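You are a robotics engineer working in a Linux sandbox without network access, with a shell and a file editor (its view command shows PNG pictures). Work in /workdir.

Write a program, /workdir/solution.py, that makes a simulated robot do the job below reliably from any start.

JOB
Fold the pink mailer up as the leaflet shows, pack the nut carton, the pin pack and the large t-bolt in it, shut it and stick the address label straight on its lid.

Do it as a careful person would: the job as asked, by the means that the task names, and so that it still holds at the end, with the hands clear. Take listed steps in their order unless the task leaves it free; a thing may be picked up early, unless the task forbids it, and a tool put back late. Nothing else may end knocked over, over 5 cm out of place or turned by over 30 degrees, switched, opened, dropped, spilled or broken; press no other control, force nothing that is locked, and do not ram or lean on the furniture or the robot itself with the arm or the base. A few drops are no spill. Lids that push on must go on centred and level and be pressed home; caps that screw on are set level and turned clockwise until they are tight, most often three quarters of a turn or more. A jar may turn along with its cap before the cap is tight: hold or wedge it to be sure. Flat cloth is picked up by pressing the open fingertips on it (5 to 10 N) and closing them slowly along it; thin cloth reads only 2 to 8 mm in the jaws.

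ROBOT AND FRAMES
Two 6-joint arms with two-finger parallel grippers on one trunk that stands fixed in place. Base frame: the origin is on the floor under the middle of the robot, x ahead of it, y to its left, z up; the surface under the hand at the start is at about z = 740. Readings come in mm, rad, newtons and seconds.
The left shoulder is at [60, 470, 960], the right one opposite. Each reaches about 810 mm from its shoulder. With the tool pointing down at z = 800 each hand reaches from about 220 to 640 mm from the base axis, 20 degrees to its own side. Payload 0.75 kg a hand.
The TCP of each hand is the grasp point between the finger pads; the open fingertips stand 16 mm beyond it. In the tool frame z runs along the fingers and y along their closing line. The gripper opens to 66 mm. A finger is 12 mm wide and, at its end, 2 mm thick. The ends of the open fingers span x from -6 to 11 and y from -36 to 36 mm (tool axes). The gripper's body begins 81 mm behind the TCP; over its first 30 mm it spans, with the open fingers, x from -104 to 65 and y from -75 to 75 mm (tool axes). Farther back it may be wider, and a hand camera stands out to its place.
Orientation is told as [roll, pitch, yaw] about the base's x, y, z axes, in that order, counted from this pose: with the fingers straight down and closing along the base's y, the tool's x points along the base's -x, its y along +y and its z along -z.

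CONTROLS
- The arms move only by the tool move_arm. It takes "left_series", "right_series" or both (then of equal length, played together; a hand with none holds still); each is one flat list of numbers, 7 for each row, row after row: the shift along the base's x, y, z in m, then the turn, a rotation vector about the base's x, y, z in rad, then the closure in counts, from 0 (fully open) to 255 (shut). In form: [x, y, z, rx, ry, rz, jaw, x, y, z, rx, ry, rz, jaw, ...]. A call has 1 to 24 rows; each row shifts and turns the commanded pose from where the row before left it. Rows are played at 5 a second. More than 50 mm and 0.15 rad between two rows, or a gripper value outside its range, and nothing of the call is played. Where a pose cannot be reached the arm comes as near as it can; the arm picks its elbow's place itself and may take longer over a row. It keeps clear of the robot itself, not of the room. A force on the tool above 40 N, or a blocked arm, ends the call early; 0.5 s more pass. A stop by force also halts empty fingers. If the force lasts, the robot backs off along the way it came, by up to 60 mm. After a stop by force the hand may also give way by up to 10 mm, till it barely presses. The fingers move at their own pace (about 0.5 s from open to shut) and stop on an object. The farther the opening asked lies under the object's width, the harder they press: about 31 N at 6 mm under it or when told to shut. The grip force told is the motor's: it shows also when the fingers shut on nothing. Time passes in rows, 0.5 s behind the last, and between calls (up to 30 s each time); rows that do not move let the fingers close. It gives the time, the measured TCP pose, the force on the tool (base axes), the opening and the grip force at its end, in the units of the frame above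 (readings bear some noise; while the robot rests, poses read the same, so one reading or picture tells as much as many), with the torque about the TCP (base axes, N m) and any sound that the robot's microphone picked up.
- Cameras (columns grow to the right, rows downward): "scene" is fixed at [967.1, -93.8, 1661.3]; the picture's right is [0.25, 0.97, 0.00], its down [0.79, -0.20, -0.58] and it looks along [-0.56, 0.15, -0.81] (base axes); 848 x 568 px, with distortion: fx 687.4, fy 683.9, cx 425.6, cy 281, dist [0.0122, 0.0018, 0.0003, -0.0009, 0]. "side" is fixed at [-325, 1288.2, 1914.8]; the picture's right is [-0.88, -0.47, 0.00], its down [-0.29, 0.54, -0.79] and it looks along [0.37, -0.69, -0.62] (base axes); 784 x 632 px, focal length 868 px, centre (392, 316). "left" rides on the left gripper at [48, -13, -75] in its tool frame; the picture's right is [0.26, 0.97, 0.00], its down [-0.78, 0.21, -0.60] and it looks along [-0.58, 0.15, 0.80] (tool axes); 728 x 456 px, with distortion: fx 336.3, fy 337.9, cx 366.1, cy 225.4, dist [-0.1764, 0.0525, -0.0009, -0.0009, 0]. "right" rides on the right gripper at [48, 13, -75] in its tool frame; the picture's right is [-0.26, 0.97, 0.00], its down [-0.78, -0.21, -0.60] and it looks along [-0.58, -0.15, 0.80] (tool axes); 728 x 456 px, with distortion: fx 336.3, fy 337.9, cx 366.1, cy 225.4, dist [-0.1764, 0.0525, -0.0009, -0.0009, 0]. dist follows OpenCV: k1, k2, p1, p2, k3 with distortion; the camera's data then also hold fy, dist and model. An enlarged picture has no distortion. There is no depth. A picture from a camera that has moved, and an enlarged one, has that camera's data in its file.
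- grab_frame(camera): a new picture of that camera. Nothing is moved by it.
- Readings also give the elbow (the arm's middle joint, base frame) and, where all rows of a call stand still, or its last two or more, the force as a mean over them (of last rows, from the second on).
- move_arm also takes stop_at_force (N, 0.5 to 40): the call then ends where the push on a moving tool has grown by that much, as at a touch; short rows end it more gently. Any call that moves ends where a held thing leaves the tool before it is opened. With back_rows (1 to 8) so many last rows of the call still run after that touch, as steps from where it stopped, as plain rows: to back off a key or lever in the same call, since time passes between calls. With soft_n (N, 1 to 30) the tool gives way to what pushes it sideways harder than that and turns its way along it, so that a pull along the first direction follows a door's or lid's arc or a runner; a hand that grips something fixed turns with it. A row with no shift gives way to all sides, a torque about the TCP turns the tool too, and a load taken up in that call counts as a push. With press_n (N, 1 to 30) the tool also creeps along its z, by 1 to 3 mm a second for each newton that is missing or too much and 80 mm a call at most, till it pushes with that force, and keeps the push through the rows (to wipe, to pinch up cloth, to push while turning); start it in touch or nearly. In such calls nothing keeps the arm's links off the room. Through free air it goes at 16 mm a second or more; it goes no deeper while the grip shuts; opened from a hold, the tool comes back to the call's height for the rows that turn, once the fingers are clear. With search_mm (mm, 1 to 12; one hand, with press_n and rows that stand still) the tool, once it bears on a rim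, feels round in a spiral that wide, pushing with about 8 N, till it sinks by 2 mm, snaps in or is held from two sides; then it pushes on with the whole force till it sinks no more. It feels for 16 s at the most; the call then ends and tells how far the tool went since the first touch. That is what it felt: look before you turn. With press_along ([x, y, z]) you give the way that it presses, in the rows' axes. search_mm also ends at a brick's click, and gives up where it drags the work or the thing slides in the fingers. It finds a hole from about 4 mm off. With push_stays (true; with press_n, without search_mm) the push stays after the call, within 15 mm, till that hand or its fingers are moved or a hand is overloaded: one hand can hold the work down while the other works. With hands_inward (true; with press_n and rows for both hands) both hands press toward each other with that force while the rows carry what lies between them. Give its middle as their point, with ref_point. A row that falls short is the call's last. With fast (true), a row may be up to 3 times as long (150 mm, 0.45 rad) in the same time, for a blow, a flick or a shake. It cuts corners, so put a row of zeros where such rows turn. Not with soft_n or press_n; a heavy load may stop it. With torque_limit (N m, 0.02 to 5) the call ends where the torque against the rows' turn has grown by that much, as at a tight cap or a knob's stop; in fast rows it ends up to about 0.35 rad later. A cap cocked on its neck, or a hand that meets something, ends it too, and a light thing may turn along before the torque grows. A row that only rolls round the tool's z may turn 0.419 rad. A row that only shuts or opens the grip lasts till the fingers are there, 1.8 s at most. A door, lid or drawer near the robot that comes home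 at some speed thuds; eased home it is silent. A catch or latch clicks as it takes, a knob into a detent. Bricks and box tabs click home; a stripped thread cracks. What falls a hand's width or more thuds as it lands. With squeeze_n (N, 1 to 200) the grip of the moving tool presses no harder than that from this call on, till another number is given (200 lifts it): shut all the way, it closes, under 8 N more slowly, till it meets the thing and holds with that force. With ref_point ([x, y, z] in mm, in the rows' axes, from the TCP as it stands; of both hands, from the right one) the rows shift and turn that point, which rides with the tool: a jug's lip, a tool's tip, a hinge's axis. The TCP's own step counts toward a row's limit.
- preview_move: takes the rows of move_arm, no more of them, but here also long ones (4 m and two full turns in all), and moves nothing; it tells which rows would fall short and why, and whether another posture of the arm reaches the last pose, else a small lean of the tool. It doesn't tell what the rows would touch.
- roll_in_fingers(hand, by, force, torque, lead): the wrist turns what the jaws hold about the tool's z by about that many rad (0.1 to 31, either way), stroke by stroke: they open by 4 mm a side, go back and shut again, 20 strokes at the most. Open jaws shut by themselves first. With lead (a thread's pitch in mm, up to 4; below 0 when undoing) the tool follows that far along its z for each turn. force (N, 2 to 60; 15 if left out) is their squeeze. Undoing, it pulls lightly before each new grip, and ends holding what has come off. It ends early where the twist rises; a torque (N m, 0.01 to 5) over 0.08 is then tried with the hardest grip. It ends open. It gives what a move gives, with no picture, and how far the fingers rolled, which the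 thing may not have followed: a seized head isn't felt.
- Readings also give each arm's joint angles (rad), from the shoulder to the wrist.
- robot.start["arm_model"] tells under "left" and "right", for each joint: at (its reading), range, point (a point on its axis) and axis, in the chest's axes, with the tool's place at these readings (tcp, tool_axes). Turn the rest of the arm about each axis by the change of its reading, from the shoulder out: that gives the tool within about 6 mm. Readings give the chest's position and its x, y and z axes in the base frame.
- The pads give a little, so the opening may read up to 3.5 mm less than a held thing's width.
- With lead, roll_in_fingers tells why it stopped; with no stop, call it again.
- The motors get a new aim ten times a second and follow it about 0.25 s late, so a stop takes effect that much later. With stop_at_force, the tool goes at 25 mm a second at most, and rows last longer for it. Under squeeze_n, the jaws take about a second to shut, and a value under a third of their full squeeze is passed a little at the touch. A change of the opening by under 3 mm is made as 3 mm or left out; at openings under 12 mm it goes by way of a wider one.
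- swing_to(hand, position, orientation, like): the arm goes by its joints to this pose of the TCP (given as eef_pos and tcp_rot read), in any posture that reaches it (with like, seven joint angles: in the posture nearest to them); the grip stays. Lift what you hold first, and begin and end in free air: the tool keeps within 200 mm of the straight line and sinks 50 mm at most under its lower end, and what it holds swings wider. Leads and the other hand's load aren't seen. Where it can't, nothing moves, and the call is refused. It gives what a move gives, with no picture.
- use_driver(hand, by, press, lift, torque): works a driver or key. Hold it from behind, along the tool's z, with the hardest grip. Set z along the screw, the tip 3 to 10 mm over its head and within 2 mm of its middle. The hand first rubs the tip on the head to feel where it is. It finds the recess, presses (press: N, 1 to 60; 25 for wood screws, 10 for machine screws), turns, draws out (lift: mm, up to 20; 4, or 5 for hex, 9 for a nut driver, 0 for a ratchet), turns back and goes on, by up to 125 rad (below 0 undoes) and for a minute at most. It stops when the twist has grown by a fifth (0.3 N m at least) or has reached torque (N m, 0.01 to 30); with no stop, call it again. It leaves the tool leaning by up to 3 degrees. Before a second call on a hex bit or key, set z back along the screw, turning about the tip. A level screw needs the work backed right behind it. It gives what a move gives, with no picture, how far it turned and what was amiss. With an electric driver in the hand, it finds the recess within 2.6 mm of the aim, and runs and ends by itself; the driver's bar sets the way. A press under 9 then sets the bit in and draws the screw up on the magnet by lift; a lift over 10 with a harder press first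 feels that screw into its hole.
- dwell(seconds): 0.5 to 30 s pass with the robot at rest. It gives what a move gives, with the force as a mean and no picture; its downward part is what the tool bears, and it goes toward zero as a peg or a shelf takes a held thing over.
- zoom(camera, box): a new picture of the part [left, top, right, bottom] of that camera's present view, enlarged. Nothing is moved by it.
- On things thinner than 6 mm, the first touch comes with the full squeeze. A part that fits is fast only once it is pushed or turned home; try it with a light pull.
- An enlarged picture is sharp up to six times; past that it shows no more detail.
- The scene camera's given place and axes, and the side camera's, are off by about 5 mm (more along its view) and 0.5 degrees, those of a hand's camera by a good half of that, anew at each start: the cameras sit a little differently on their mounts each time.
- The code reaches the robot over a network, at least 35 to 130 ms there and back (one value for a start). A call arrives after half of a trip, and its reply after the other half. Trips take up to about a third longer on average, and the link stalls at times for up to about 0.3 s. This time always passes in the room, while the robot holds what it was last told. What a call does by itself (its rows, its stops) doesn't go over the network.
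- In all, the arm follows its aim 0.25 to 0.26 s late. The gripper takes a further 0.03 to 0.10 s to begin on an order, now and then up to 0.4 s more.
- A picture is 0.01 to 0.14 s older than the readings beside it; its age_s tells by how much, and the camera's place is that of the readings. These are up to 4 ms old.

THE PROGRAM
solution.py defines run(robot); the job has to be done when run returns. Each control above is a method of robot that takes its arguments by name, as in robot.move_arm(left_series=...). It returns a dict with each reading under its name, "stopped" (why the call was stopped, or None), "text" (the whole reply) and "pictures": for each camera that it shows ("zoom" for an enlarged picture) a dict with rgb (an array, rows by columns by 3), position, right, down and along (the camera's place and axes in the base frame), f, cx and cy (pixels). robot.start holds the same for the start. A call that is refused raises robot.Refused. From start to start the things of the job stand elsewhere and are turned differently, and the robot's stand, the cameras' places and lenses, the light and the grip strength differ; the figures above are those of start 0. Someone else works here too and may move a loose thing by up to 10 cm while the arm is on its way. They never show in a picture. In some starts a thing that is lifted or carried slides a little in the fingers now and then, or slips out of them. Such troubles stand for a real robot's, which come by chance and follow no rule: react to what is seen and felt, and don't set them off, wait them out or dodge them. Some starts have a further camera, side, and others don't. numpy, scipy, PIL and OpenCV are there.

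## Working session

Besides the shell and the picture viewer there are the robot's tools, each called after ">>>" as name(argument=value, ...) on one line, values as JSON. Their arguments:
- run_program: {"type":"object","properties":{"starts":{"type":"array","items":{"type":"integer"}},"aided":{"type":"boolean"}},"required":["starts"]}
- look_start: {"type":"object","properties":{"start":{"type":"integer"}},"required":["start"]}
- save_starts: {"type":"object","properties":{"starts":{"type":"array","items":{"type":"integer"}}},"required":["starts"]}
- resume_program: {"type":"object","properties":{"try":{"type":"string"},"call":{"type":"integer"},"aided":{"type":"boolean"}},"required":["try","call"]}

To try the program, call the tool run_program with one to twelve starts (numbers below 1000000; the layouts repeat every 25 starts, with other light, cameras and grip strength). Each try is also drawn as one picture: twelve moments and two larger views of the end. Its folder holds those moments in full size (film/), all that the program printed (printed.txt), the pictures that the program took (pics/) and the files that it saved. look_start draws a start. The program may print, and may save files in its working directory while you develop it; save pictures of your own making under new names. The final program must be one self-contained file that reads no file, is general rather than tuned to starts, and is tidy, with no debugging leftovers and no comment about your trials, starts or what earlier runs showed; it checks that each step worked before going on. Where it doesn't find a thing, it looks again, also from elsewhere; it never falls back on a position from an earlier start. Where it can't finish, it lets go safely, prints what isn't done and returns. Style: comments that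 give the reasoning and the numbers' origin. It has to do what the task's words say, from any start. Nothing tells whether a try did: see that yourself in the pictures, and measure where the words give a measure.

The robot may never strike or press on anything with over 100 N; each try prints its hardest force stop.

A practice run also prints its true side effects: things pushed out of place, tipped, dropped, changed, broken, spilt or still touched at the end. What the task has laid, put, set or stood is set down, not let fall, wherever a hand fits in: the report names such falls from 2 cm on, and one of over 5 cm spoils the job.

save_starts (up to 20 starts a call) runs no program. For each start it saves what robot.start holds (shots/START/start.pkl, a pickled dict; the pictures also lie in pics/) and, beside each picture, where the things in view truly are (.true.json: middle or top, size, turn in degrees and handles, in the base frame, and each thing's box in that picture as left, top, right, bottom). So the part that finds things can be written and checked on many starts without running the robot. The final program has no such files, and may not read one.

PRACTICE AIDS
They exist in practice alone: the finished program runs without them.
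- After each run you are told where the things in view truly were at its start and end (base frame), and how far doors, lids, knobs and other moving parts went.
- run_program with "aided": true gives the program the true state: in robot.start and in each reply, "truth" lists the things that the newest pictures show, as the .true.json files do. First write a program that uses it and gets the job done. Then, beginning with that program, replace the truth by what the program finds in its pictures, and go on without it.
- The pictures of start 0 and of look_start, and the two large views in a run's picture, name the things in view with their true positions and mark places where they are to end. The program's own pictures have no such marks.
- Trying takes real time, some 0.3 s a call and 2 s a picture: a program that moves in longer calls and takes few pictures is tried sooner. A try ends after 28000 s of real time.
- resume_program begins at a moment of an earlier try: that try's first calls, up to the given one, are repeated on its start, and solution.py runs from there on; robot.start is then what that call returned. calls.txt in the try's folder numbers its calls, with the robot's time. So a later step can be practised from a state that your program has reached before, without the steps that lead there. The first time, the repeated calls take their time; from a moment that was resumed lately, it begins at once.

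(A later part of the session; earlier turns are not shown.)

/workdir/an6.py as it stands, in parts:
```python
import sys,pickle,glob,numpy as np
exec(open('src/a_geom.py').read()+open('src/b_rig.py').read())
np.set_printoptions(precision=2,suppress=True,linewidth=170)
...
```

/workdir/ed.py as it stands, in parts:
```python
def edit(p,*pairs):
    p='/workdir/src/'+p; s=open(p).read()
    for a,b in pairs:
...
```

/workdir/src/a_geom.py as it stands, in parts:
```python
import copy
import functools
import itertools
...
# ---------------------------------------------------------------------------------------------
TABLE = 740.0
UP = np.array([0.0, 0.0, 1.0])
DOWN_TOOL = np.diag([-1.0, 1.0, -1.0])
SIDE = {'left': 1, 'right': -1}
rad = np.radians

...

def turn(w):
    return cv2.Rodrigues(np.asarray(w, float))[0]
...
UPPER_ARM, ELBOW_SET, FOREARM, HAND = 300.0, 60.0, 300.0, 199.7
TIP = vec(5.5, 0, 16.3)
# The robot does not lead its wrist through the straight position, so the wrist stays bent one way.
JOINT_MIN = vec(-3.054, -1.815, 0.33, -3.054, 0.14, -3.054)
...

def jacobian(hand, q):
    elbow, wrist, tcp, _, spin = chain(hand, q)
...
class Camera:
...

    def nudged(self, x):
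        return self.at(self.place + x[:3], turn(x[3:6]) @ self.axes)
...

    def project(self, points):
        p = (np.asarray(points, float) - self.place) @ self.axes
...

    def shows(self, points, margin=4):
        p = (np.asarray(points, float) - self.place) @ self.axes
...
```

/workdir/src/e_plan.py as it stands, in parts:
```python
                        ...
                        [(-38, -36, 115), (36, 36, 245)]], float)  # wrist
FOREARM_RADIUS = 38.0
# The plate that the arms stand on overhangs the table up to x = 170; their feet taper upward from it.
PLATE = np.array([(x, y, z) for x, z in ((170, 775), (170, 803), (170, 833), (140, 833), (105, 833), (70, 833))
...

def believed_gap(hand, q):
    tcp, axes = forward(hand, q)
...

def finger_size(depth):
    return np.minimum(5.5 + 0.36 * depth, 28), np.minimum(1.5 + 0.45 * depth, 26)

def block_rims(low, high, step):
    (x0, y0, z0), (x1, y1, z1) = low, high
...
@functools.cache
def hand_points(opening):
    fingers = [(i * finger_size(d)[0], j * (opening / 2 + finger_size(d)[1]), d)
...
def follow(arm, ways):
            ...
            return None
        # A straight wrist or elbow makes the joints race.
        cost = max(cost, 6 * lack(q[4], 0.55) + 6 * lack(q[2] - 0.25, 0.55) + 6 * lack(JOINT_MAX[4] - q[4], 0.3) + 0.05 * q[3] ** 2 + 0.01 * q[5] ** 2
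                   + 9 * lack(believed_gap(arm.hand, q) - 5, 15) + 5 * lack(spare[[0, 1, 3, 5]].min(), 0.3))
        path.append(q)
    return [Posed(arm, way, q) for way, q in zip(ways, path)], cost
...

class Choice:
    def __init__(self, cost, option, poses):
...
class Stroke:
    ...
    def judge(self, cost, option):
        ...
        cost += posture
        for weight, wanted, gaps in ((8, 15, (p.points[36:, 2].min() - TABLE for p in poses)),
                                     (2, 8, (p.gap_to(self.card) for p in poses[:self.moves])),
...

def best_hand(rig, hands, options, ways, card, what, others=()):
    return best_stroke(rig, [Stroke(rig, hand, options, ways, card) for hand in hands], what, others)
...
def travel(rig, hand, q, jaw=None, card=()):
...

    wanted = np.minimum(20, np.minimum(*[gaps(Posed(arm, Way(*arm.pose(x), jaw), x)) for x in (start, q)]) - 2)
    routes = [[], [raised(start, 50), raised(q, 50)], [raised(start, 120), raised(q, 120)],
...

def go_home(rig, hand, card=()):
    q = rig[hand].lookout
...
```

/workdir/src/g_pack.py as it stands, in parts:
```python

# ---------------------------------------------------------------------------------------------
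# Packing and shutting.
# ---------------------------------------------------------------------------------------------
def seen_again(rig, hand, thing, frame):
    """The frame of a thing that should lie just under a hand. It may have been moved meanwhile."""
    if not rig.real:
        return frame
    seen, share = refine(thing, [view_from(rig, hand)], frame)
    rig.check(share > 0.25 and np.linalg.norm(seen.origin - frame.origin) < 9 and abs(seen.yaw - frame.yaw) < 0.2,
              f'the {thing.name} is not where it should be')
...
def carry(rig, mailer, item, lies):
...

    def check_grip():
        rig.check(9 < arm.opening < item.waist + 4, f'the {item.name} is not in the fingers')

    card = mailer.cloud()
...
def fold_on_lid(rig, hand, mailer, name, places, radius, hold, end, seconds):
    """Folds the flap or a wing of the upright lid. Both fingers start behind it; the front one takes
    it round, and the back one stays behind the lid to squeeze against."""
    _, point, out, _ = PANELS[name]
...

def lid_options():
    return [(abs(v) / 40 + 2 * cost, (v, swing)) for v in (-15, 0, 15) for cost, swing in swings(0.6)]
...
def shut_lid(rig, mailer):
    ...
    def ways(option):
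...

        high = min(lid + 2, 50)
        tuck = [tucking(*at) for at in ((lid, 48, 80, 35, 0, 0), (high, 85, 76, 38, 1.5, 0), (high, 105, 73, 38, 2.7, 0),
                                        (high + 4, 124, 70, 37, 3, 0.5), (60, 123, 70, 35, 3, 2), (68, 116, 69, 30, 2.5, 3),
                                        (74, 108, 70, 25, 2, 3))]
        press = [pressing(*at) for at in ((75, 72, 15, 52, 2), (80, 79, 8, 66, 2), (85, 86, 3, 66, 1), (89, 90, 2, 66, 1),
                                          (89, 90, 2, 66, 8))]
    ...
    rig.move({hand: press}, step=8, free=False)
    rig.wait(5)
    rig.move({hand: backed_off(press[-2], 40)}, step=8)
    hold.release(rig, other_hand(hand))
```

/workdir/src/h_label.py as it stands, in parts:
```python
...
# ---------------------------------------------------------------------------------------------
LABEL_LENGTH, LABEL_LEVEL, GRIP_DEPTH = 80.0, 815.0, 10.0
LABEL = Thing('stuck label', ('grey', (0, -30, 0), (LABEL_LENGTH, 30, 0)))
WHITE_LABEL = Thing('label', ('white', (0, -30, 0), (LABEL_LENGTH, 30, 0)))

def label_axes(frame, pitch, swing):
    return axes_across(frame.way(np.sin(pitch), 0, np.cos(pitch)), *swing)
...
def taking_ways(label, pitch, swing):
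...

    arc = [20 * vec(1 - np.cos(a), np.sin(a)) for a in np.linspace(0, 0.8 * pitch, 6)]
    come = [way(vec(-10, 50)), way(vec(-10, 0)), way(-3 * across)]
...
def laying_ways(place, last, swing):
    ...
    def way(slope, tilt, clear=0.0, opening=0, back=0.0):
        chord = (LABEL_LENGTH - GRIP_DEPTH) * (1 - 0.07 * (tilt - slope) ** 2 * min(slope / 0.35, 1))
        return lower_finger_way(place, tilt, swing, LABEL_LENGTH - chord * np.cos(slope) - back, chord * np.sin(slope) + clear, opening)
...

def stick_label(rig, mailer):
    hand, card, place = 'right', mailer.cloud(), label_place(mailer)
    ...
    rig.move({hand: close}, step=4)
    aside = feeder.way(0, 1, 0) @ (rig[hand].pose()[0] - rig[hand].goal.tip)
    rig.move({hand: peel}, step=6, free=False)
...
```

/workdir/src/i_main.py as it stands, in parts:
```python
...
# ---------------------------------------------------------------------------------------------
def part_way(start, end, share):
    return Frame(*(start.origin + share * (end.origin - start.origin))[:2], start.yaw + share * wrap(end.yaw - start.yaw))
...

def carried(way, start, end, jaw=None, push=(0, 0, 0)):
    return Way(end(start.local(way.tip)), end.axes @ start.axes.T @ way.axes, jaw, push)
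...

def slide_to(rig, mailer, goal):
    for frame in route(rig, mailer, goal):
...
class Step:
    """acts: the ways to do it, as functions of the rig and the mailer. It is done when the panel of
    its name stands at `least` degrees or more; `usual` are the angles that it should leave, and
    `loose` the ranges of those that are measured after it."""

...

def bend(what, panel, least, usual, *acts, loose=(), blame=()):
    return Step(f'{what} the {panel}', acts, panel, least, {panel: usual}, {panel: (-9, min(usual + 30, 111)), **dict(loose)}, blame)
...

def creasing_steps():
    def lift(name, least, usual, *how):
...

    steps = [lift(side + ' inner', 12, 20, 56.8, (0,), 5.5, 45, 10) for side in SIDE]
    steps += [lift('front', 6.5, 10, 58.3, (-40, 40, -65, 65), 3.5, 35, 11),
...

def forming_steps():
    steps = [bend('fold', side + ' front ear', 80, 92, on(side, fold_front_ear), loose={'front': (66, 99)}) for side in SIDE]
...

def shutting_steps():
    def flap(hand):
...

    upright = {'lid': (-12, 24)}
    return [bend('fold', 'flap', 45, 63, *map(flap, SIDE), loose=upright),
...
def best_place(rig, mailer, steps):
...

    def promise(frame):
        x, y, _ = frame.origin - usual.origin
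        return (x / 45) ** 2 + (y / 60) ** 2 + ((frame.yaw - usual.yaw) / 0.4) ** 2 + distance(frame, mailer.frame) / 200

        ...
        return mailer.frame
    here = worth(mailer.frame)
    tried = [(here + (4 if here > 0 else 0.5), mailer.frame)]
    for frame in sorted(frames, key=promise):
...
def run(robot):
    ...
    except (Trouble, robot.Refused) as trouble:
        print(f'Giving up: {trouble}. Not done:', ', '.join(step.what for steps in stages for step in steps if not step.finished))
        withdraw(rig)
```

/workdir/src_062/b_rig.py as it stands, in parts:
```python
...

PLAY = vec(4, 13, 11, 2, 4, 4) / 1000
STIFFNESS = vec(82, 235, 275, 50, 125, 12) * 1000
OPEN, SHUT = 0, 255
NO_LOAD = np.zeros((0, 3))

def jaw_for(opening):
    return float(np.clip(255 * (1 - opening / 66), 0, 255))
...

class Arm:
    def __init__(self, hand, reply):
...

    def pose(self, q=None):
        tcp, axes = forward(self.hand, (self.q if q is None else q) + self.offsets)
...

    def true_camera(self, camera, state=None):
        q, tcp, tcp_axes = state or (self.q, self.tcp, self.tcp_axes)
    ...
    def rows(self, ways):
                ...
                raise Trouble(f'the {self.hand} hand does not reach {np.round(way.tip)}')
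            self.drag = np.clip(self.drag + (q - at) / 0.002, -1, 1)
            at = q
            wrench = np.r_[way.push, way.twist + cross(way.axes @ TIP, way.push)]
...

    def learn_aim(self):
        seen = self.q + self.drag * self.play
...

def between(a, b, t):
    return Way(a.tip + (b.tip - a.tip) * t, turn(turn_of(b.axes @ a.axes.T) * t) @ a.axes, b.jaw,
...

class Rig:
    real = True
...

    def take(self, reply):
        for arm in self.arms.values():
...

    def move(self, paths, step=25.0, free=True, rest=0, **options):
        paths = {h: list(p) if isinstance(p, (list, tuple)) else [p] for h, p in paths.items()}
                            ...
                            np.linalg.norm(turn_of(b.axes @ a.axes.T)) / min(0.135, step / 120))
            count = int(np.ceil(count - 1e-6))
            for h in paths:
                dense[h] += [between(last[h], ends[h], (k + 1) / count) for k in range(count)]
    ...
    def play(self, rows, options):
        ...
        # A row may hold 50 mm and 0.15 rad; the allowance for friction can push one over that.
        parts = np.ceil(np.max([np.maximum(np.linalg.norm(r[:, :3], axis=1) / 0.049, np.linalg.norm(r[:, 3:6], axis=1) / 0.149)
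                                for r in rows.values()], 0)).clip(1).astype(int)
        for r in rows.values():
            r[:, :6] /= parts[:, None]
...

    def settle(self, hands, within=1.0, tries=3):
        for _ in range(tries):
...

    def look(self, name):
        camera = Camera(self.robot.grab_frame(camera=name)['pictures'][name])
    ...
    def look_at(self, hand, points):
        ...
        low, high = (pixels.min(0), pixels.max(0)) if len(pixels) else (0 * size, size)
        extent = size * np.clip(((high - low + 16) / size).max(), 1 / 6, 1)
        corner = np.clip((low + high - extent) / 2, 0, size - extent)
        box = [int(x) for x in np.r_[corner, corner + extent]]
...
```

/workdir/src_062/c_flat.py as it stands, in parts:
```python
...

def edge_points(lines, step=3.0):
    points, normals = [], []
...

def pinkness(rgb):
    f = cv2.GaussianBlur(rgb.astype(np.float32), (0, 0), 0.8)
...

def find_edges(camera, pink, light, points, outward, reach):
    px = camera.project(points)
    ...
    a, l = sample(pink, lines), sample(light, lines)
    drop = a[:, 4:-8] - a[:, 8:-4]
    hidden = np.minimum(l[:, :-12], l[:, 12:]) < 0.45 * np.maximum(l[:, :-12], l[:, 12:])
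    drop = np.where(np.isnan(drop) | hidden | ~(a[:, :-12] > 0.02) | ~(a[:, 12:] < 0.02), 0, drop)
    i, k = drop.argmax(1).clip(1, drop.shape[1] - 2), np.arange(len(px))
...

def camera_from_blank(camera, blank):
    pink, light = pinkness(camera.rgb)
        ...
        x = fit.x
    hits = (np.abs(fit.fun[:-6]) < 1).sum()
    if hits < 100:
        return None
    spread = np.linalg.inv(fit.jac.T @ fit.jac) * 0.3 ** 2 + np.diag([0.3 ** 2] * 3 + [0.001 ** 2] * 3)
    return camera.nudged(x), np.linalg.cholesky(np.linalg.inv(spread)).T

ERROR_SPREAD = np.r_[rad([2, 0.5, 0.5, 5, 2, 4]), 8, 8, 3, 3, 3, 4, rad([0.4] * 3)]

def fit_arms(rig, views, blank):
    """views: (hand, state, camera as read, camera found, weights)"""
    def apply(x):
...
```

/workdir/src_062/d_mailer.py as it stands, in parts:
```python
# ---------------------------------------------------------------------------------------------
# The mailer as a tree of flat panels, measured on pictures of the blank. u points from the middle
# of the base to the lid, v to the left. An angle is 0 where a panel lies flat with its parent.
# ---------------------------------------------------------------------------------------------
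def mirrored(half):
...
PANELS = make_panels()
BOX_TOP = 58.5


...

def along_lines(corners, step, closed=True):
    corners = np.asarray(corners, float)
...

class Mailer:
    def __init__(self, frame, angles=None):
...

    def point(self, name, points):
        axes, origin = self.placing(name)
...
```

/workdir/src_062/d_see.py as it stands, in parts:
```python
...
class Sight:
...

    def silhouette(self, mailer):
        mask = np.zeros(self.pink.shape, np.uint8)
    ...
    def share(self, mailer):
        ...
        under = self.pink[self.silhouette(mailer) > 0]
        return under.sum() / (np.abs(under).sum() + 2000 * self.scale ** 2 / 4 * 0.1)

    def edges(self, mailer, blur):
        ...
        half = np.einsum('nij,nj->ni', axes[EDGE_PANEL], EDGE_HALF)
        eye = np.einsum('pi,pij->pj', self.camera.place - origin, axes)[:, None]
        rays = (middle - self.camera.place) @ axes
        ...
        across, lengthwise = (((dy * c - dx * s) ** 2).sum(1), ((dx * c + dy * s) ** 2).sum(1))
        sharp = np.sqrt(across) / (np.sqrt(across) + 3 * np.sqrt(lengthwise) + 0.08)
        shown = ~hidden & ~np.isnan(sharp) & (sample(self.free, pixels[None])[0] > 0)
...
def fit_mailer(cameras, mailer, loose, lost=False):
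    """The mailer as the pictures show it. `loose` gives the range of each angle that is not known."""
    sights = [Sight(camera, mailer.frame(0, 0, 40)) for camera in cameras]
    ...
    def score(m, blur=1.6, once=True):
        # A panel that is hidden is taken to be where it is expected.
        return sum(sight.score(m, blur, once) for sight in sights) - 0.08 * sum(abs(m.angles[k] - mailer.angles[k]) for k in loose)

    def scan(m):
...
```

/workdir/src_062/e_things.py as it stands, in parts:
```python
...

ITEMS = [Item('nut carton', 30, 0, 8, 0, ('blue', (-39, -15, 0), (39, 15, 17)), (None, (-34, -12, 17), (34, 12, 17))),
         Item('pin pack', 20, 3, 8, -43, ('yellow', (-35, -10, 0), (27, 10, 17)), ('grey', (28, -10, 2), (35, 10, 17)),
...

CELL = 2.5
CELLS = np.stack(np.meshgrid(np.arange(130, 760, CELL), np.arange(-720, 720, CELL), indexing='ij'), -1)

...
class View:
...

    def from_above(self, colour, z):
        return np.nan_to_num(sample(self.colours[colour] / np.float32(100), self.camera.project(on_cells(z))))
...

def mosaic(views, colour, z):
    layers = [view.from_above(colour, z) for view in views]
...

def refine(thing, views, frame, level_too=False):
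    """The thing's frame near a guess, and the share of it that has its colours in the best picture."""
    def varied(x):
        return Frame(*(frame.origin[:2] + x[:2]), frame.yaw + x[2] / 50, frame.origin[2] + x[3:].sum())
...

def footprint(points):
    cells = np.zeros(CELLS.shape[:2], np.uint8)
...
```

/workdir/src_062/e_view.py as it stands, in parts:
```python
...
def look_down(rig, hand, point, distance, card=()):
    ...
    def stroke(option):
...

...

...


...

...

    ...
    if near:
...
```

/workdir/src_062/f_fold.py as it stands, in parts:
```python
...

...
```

```bash
cd /workdir; rm -rf src_pre; cp -r src src_pre; python - <<'E'
from ed import *
def doc(f,*pairs):
    """put a docstring under a def/class line"""
    p='/workdir/src/'+f; s=open(p).read()
    for head,text in pairs:
        assert s.count(head)==1,(f,head,s.count(head)); i=s.index(head); j=s.index(':\n',i)+2
        ind=' '*(i-s.rfind('\n',0,i)-1+4); s=s[:j]+ind+'"""'+text.replace('\n','\n'+ind)+'"""\n'+('\n' if head.startswith('class') else '')+s[j:]
    open(p,'w').write(s)
edit('a_geom.py',('import copy\n','''"""Folds the pink mailer, packs the three items in it, shuts it and sticks the address label on its lid.

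The readings of the arms are some millimetres and degrees off, so the arms are first calibrated on
pictures of the flat blank. The job is then a list of steps. Each is rehearsed on a model of the arms
and the table, and where the hands lack room for it the mailer is slid to a better place. After each
step the hands' cameras measure where the mailer lies and how its panels stand, and whatever has not
worked, or has come undone, is done again.

Folded card springs back by about half. So every panel is either folded far beyond its final angle
and held there, or held by one hand until the other has locked it.
"""
import copy
'''),
('''TABLE = 740.0
UP = np.array([0.0, 0.0, 1.0])
DOWN_TOOL = np.diag([-1.0, 1.0, -1.0])
SIDE = {'left': 1, 'right': -1}
''','''TABLE = 740.0  # the height of the work top, as the task gives it
UP = np.array([0.0, 0.0, 1.0])
DOWN_TOOL = np.diag([-1.0, 1.0, -1.0])  # the tool's axes where roll, pitch and yaw read 0
SIDE = {'left': 1, 'right': -1}
'''),
('TIP = vec(5.5, 0, 16.3)\n','TIP = vec(5.5, 0, 16.3)  # from the TCP to the middle between the fingertips, which span x from 0 to 11\n'))
doc('a_geom.py',('def turn(w)','The matrix of a rotation vector.'),('def jacobian(','How the TCP shifts and turns with each joint.'),
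 ('def project(','The pixels at which points show.'),('def shows(','Tells for each point whether it lies within the picture by the margin.'),
 ('def nudged(','The camera shifted by x[:3] and turned by x[3:].'))
edit('b_rig.py',('''PLAY = vec(4, 13, 11, 2, 4, 4) / 1000
STIFFNESS = vec(82, 235, 275, 50, 125, 12) * 1000
''','''# Friction leaves each joint this far (rad) behind its aim; measured by moving it to and fro.
PLAY = vec(4, 13, 11, 2, 4, 4) / 1000
# The joints' give under a load (N mm per rad); measured by pressing on the table. The force readings are
# mostly friction, so a push is made by aiming as far beyond the contact as the joints give.
STIFFNESS = vec(82, 235, 275, 50, 125, 12) * 1000
'''),
('''            self.drag = np.clip(self.drag + (q - at) / 0.002, -1, 1)
''','''            # Friction acts against the way that each joint went last.
            self.drag = np.clip(self.drag + (q - at) / 0.002, -1, 1)
'''),
('''            count = int(np.ceil(count - 1e-6))
''','''            count = int(np.ceil(count - 1e-6))
'''),
('''        extent = size * np.clip(((high - low + 16) / size).max(), 1 / 6, 1)
''','''        # Enlarged more than six times, a picture gets no sharper.
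        extent = size * np.clip(((high - low + 16) / size).max(), 1 / 6, 1)
'''),
('''        parts = np.ceil(np.max([np.maximum(np.linalg.norm(r[:, :3], axis=1) / 0.049, np.linalg.norm(r[:, 3:6], axis=1) / 0.149)
                                for r in rows.values()], 0)).clip(1).astype(int)
''','''        sizes = [np.linalg.norm(r[:, :6].reshape(-1, 2, 3), axis=2) / (0.049, 0.149) for r in rows.values()]
        parts = np.ceil(np.max(sizes, (0, 2))).clip(1).astype(int)
'''))
doc('b_rig.py',('def jaw_for(','The jaw order for an opening: 0 is 66 mm and 255 is shut.'),
 ('class Arm','''One arm. Its calibration is `offsets` of the joints, a `shift` of the shoulder and the error of the
camera's `mount`. `aim` is the joint angles that the motors aim at, `goal` the last waypoint asked for,
`lookout` where the hand waits and watches, and `load` the points of what it carries, in its own axes.'''),
 ('def pose(self','The true place between the fingertips and the true tool axes, now or at the joint readings q.'),
 ('def true_camera(','A picture of this hand with the calibrated place of its camera; state is the readings at its time.'),
 ('def learn_aim(','The aim cannot be read and drifts, but in free air it lies the play ahead of a joint that has moved.'),
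 ('def between(','The waypoint a share t of the way from a to b.'),
 ('class Rig:'[:-1],'The robot with its two arms and what is known of the room.'),
 ('def move(self','''Leads each hand through its waypoints, the hands in step, by `step` mm a row, and then rests for
`rest` rows. What a waypoint leaves out stays as it is. free: the hands end out of touch.'''),
 ('def take(self, reply','Reads a reply, and counts the clicks that were heard.'),
 ('def settle(self, hands','Aims again till the hands are within so many mm of their goals.'),
 ('def look(self','A new picture of the camera of that name.'))
edit('c_flat.py',('''
# ---------------------------------------------------------------------------------------------
# The flat blank, and calibration of the arms on it.
# ---------------------------------------------------------------------------------------------
CARD = 1.6
''','''

# ---------------------------------------------------------------------------------------------
# The flat blank, and calibration of the arms on it. Places on the blank are (u, v): u points from
# the middle of the base to the lid, v to the left.
# ---------------------------------------------------------------------------------------------
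CARD = 1.6  # its thickness
# The left half of the outline, measured on rectified pictures, without the slits and tabs.
'''),
('''    drop = a[:, 4:-8] - a[:, 8:-4]
''','''    drop = a[:, 4:-8] - a[:, 8:-4]
    # Where one side is much darker than the other, the edge is that of a finger.
'''),
('''    hits = (np.abs(fit.fun[:-6]) < 1).sum()
''','''    hits = (np.abs(fit.fun[:-6]) < 1).sum()
'''),
('''    spread = np.linalg.inv(''','''    # An edge is found to about 0.3 px; the arm itself is not steadier than 0.3 mm and 0.001 rad.
    spread = np.linalg.inv('''),
('ERROR_SPREAD = ','''# The usual size of each error of an arm: six joint offsets, the shoulder's shift, the camera's shift and turn.
# Together they make up the few millimetres and degrees that the task tells of.
ERROR_SPREAD = '''),
('''    """views: (hand, state, camera as read, camera found, weights)"""''','''    """Sets the errors of both arms that explain the views (hand, readings, camera as read, camera as found,
    weights). Gives the blank's frame, and how badly each view fits in units of its noise."""'''))
doc('c_flat.py',('def edge_points(','Points along the lines and along their mirror images, with the outward direction at each.'),
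 ('def pinkness(','A measure that is above 0 on the card and below 0 on wood, and the brightness.'),
 ('def find_edges(','''Looks up to `reach` pixels across the outline at each point for the step from card to table.
Gives the points at which there is one, its pixels, and the outline's normals in the picture.'''),
 ('def camera_from_blank(','''The place from which a picture of the blank was truly taken and the weights of that measurement,
or None if too little of the outline shows.'''))
edit('d_mailer.py',('''# The mailer as a tree of flat panels, measured on pictures of the blank. u points from the middle
# of the base to the lid, v to the left. An angle is 0 where a panel lies flat with its parent.
''','''# The mailer as a tree of flat panels, measured on pictures of the blank. The angles of panels are
# in degrees: 0 where a panel lies flat with its parent, and 90 in the finished box.
'''),('BOX_TOP = 58.5\n','BOX_TOP = 58.5  # the height of the shut lid\n'))
doc('d_mailer.py',('def along_lines(','Points about `step` apart along the lines between the corners.'),
 ('class Mailer','The frame of the base on the table, and the angle of each panel.'),
 ('def point(self','Where points that are given on the flat blank are, if they belong to that panel.'))
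edit('d_see.py',('''        return under.sum() / (np.abs(under).sum() + 2000 * self.scale ** 2 / 4 * 0.1)
''','''        return under.sum() / (np.abs(under).sum() + 50 * self.scale ** 2)
'''),
('''        eye = np.einsum(''','''        # A piece is hidden where its ray meets a panel on the way.
        eye = np.einsum('''),
('''        sharp = np.sqrt(across)''','''        # Grain and texture change along a piece as much as across it; a true edge only across.
        sharp = np.sqrt(across)'''),
('''        return sum(sight.score(m, blur, once) for sight in sights) - 0.08 * sum(abs(m.angles[k] - mailer.angles[k]) for k in loose)
''','''        surprise = sum(abs(m.angles[name] - mailer.angles[name]) for name in loose)
        return sum(sight.score(m, blur, once) for sight in sights) - 0.08 * surprise
'''),
('''    """The mailer as the pictures show it. `loose` gives the range of each angle that is not known."""''','''    """The mailer as the pictures show it, and the prepared pictures. `loose` gives the range of each angle
    that is not known. If it is `lost`, it is also looked for at other turns."""'''))
doc('d_see.py',('def silhouette(','The pixels that the model covers, at half size.'))
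edit('e_plan.py',('FOREARM_RADIUS = 38.0\n','FOREARM_RADIUS = 38.0\n'),
('''        # A straight wrist or elbow makes the joints race.
        cost = max(cost, 6 * lack(q[4], 0.55) + 6 * lack(q[2] - 0.25, 0.55) + 6 * lack(JOINT_MAX[4] - q[4], 0.3) + 0.05 * q[3] ** 2 + 0.01 * q[5] ** 2
                   + 9 * lack(believed_gap(arm.hand, q) - 5, 15) + 5 * lack(spare[[0, 1, 3, 5]].min(), 0.3))
''','''        # A straight wrist or elbow makes the joints race, and near a limit the aim would pass it.
        cost = max(cost, 6 * lack(q[4], 0.55) + 6 * lack(q[2] - 0.25, 0.55) + 6 * lack(JOINT_MAX[4] - q[4], 0.3)
                   + 0.05 * q[3] ** 2 + 0.01 * q[5] ** 2
                   + 9 * lack(believed_gap(arm.hand, q) - 5, 15) + 5 * lack(spare[[0, 1, 3, 5]].min(), 0.3))
'''),
('''    wanted = np.minimum(20, np.minimum(''','''    # 20 mm are wanted all round, but no more than there is at the two ends.
    wanted = np.minimum(20, np.minimum('''),
('''        for weight, wanted, gaps in (''','''        # The first 36 points are the fingers, which may touch the table.
        for weight, wanted, gaps in ('''))
doc('e_plan.py',('def believed_gap(','How far the robot believes a hand to be from its plate.'),
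 ('def finger_size(','Half the width and the thickness of a finger, so far behind its tip.'),
 ('def block_rims(','Points round the sides of a block.'),('def hand_points(','Points on the hand in its own axes, from the fingertips.'),
 ('class Choice','An option for a stroke with its cost and the poses that it takes.'),
 ('def best_hand(','The same for one stroke that any of the hands may do.'),('def go_home(','Takes a hand to its lookout and opens it.'))
edit('e_things.py',('''ITEMS = [Item(''','''# The places lie side by side with room for a finger between them. Light packs get a light grip.
ITEMS = [Item('''),('CELL = 2.5\n','# The table from above is a grid of cells with this side; CELLS holds the x and y of each.\nCELL = 2.5\n'),
('''def refine(thing, views, frame, level_too=False):
    """The thing's frame near a guess, and the share of it that has its colours in the best picture."""''','''def refine(thing, views, frame, level_too=False):
    """The thing's frame near a guess, and the share of it that has its colours in the best picture.
    Only a picture from close by tells its level, too."""'''))
doc('e_things.py',('def from_above(','The map of a colour over the cells, for things at the height z.'),
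 ('def mosaic(','That map from several pictures together.'),('def footprint(','1 for each cell within the hull of the points.'))
edit('e_view.py',('# Tip (u, v, height) over the blank, then lean, swing and roll, for the left hand; mirrored for the right.\n',
 '# Tip (u, v, height) over the blank, then lean, swing and roll, for the left hand; mirrored for the right.\n# They turn each joint both ways, over the postures in which the folding is done.\n'),
('''        return [Way(point - axes @ (vec(42, 0, -91)''','''        # The camera sits at (42, 0, -91) from the fingertips, and sees freely 14 degrees off their line.
        return [Way(point - axes @ (vec(42, 0, -91)'''),
('''    """Takes the hands to their lookouts and gives the mailer as they see it; see fit_mailer."""
''','''    """Takes the hands to their lookouts and gives the mailer as they see it; see fit_mailer."""
    # A right fit has a share of about 0.9. A poor one is tried again with wider pictures; as glare can
    # spoil any fit, less is asked of each further one.
'''),
('''        points = around(np.vstack([state.point(*each) for state in states for each in zip(PANELS, CORNERS)]), 15 + 100 * attempt)
''','''        corners = np.vstack([state.point(*each) for state in states for each in zip(PANELS, CORNERS)])
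        points = around(corners, 15 + 100 * attempt)
'''),
('''    allowed = (np.abs(CELLS[..., 0] - 410) < 230) & (cv2.dilate(rig.room.table, np.ones((21, 21))) > 0) & (rig.room.gaps[1] > 25)
''','''    # It lies within the arms' reach, and away from the leaflet, which has pictures in the same colours.
    on_table = cv2.dilate(rig.room.table, np.ones((21, 21))) > 0
    allowed = (np.abs(CELLS[..., 0] - 410) < 230) & on_table & (rig.room.gaps[1] > 25)
'''))
doc('e_view.py',('def view_from(','A new view from a hand, enlarged to hold just the points if any are given.'),
 ('def around(','Points round the block that holds the given ones with a margin.'),
 ('def in_box(','Tells whether a point lies over the floor of the box, which is 103 by 160 mm inside.'))
edit('f_fold.py',('''# Folding.
''','''# Folding. Each stroke is a function from an option (where to take hold, how to turn the hand) to
# waypoints. The planner chooses the option, and the same waypoints are then played.
# A hold has options(hand), stroke(hand, option), take and release; see Press.
'''),
('''    other closes on the cut edge, and the hand rolls over the first with the edge stuck to the second."""
''','''    other closes on the cut edge, and the hand rolls over the first with the edge stuck to the second.
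    length: from the crease to that edge; places: along the crease; behind: from the crease to the first
    finger; end: the angle to lift to, where the edge is about to slip off."""
    # The first finger holds by friction, so it has to press well over the squeeze.
'''),
('''    def path(crease):
        yield crease.at(start, length)''','''    def path(crease):
        # The finger comes down outside the edge, pushes it up and over, and leads the panel back as it springs.
        yield crease.at(start, length)'''),
('''    # A side wall holds down only the ear next to it.
''','''    """Folded flat, an ear comes back to a right angle."""
    # A side wall holds down only the ear next to it.
'''),
('''    pairs = [((behind, 30)''','''    # The two fingertips, each as (inward from the wall, beyond the ear's crease).
    pairs = [((behind, 30)'''),
('''STANDING = {''','''# The ranges of the angles that are in doubt while a hand holds the back wall up.
STANDING = {'''),
('''        for top, bend, length, lean in ((12, 36''','''        # The angles of the top and the inner wall, the finger's distance from their crease, the hand's lean.
        for top, bend, length, lean in ((12, 36'''),
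('''        kept = 0.52 * (90''','''        # It then keeps a good half of its bend.
        kept = 0.52 * (90'''))
doc('f_fold.py',('def backed_off(','The waypoint so many mm higher.'),('def on_own_side(','Spots (u, v) for the left hand, and their mirror images for the right.'),
 ('def ray(self','The direction in which the panel points at an angle.'),
 ('def finished_side(','The angles of the panels that a closed side locks.'),
 ('def let_go(','Takes the load off a grip, opens it and goes away.'))
edit('g_pack.py',('''    def check_grip():
''','''    def check_grip():
        # Empty jaws read under 9 mm. Jaws that stand wider than the item have it askew.
'''),
('''        high = min(lid + 2, 50)
''','''        high = min(lid + 2, 50)
        # Angles of lid and flap, the fingers' distances from their creases, and the pushes in and down (N).
        # The hand gives way under the flap's spring, so the flap is asked well beyond a right angle.
'''),
('''        press = [pressing(*at)''','''        # Angle of the lid, the finger's distance from its crease, the hand's tilt, the opening and the push.
        press = [pressing(*at)'''),
('''    it round, and the back one stays behind the lid to squeeze against."""''','''    it round, and the back one stays behind the lid to squeeze against. It is pushed `radius` from its
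    crease up to the angle `end`, and held there for `seconds`."""'''),
('''    rig.wait(5)
''','''    # The lid stays shut once its crease has set.
    rig.wait(5)
'''))
doc('g_pack.py',('def lid_options(','Options (cost, (v, swing)) for a hand that pushes on the lid near its middle line.'))
edit('h_label.py',('''LABEL_LENGTH, LABEL_LEVEL, GRIP_DEPTH = 80.0, 815.0, 10.0
''','''# It is 80 by 60 mm and lies on the feeder, 75 mm over the table, with 20 mm of it standing free.
LABEL_LENGTH, LABEL_LEVEL, GRIP_DEPTH = 80.0, TABLE + 75, 10.0
'''),
('''    arc = [20 * vec(''','''    # The label bends where it leaves the feeder, so its edge rises on an arc of the free length.
    arc = [20 * vec('''),
('''        chord = (LABEL''','''        # The label is a little shorter from end to end where it is bowed.
        chord = (LABEL'''),
('''    aside = feeder.way(''','''    # As far as the hand has ended beside its goal, the label sits off the middle of the fingers.
    aside = feeder.way('''))
doc('h_label.py',('def label_axes(','Tool axes for fingers that point along the label and down at it by `pitch`.'),
 ('def stick_label(','Peels the label off the feeder, which stands on the right, and lays it on the lid.'))
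edit('i_main.py',('''    """acts: the ways to do it, as functions of the rig and the mailer. It is done when the panel of
    its name stands at `least` degrees or more; `usual` are the angles that it should leave, and
    `loose` the ranges of those that are measured after it."""''','''    """acts: the ways to do it, as functions of the rig and the mailer. It is done when its panel stands at
    `least` degrees or more or, if it has none, when an act has passed its own checks. `usual` are the angles
    that it should leave, and `loose` the ranges of those that are measured after it. If it fails, panels
    that cannot be seen well are taken to have the angles `blame`, so that they are folded again.
    Above the cost `bearable` a better place is looked for; that limit rises with each search."""'''),
('''    steps = [lift(side + ' inner', 12''','''    # A panel must stand high enough for a fingertip to get under its edge: 6 mm or more.
    steps = [lift(side + ' inner', 12'''),
('''    upright = {''','''    # A wing below 85 degrees lands on the top of its side wall. A flap above 68 springs the lid open.
    upright = {'''),
('''    def promise(frame):
''','''    def promise(frame):
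        # The places are tried in this order: near the good one, and not far to slide.
'''),
('''    here = worth(mailer.frame)
''','''    # Staying saves a slide, so it gets a bonus. The search goes on the longer, the less it has found.
    here = worth(mailer.frame)
'''),
('''        print(f'Giving up: {trouble}. Not done:', ', '.join(step.what for steps in stages for step in steps if not step.finished))
''','''        left = [step.what for steps in stages for step in steps if not step.finished]
        print(f'Giving up: {trouble}. Not done:', ', '.join(left))
'''))
doc('i_main.py',('def part_way(','The frame a share of the way from one to the other.'),('def carried(','A waypoint that is taken along from one frame to another.'),
 ('def slide_to(','Slides the mailer by 110 mm at most at a time, and sees each time how far it has followed.'),
 ('def bend(','A step that brings one panel to its usual angle.'),
 ('def creasing_steps(','All that needs the blank flat. The inner walls come first, as the hand then tilts low over the base.'),
 ('def forming_steps(','The ears go in and the sides are rolled over them.'),
 ('def shutting_steps(','The flap and the wings are folded while the lid stands upright, and the label goes on last.'))
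E
cat > same.py <<'E'
import ast,glob,sys,difflib
def norm(d):
    t=ast.parse(''.join(open(f).read() for f in sorted(glob.glob(d+'/[a-y]_*.py'))))
    for n in ast.walk(t):
        if isinstance(n,(ast.Module,ast.FunctionDef,ast.ClassDef)) and ast.get_docstring(n): n.body=n.body[1:]
    return ast.unparse(t).split('\n')
for l in difflib.unified_diff(norm(sys.argv[1]),norm(sys.argv[2]),n=0,lineterm=''):
    if l[0] in '+-': print(l[:200])
E
python same.py src_pre src; cat src/[a-y]_*.py > /tmp/final.py; awk 'length>125{print FILENAME": "FNR": "length}' src/[a-y]_*.py; python -m pyflakes /tmp/final.py; sed -n 1,8p src/g_pack.py
python - <<'E'
import ast,re
s=open('/tmp/final.py').read(); t=ast.parse(s)
names=[n.name for n in ast.walk(t) if isinstance(n,(ast.FunctionDef,ast.ClassDef))]+[x.id for n in t.body if isinstance(n,ast.Assign) for tg in n.targets for x in ast.walk(tg) if isinstance(x,ast.Name)]
print('unused',[n for n in set(names) if len(re.findall(r'\b'+n+r'\b',s))<2])
print('undocumented',[n.name for n in t.body if isinstance(n,(ast.FunctionDef,ast.ClassDef)) and not ast.get_docstring(n)])
E
```

```text
--- 
+++ 
-        parts = np.ceil(np.max([np.maximum(np.linalg.norm(r[:, :3], axis=1) / 0.049, np.linalg.norm(r[:, 3:6], axis=1) / 0.149) for r in rows.values()], 0)).clip(1).astype(int)
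+        sizes = [np.linalg.norm(r[:, :6].reshape(-1, 2, 3), axis=2) / (0.049, 0.149) for r in rows.values()]
+        parts = np.ceil(np.max(sizes, (0, 2))).clip(1).astype(int)
-        return under.sum() / (np.abs(under).sum() + 2000 * self.scale ** 2 / 4 * 0.1)
+        return under.sum() / (np.abs(under).sum() + 50 * self.scale ** 2)
-        return sum((sight.score(m, blur, once) for sight in sights)) - 0.08 * sum((abs(m.angles[k] - mailer.angles[k]) for k in loose))
+        surprise = sum((abs(m.angles[name] - mailer.angles[name]) for name in loose))
+        return sum((sight.score(m, blur, once) for sight in sights)) - 0.08 * surprise
-        points = around(np.vstack([state.point(*each) for state in states for each in zip(PANELS, CORNERS)]), 15 + 100 * attempt)
+        corners = np.vstack([state.point(*each) for state in states for each in zip(PANELS, CORNERS)])
+        points = around(corners, 15 + 100 * attempt)
-    allowed = (np.abs(CELLS[..., 0] - 410) < 230) & (cv2.dilate(rig.room.table, np.ones((21, 21))) > 0) & (rig.room.gaps[1] > 25)
+    on_table = cv2.dilate(rig.room.table, np.ones((21, 21))) > 0
+    allowed = (np.abs(CELLS[..., 0] - 410) < 230) & on_table & (rig.room.gaps[1] > 25)
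-LABEL_LENGTH, LABEL_LEVEL, GRIP_DEPTH = (80.0, 815.0, 10.0)
+LABEL_LENGTH, LABEL_LEVEL, GRIP_DEPTH = (80.0, TABLE + 75, 10.0)
-        print(f'Giving up: {trouble}. Not done:', ', '.join((step.what for steps in stages for step in steps if not step.finished)))
+        left = [step.what for steps in stages for step in steps if not step.finished]
+        print(f'Giving up: {trouble}. Not done:', ', '.join(left))
src/d_mailer.py: 62: 126
src/d_see.py: 49: 129
src/d_see.py: 92: 127
src/d_see.py: 103: 132
src/e_plan.py: 209: 126
src/e_things.py: 35: 126
src/e_things.py: 134: 126
src/e_things.py: 192: 126
src/e_view.py: 49: 126
src/f_fold.py: 89: 128
src/f_fold.py: 179: 128
src/f_fold.py: 209: 136
src/f_fold.py: 211: 130
src/f_fold.py: 214: 127
src/f_fold.py: 371: 126
src/f_fold.py: 402: 141
src/f_fold.py: 408: 131
src/f_fold.py: 450: 143
src/f_fold.py: 452: 129
src/f_fold.py: 453: 134
src/f_fold.py: 516: 128
src/f_fold.py: 534: 127
src/f_fold.py: 578: 131
src/g_pack.py: 64: 127
src/g_pack.py: 134: 142
src/h_label.py: 60: 136
src/h_label.py: 152: 126
src/i_main.py: 66: 133
src/i_main.py: 106: 133
src/i_main.py: 127: 137


# ---------------------------------------------------------------------------------------------
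# Packing and shutting.
# ---------------------------------------------------------------------------------------------
def seen_again(rig, hand, thing, frame):
    """The frame of a thing that should lie just under a hand. It may have been moved meanwhile."""
    if not rig.real:
unused ['run', 'on_level', '__call__', '__getitem__']
undocumented ['vec', 'cross', 'unit', 'turn_of', 'about_x', 'about_y', 'about_z', 'wrap', 'shoulder', 'forward', 'mirrored', 'opening_at', 'posed_now', 'other_hand', 'block_corners', 'on_cells', 'cell_of', 'on', 'by_either_hand', 'packing_steps', 'run']
python3.13: No module named pyflakes
```

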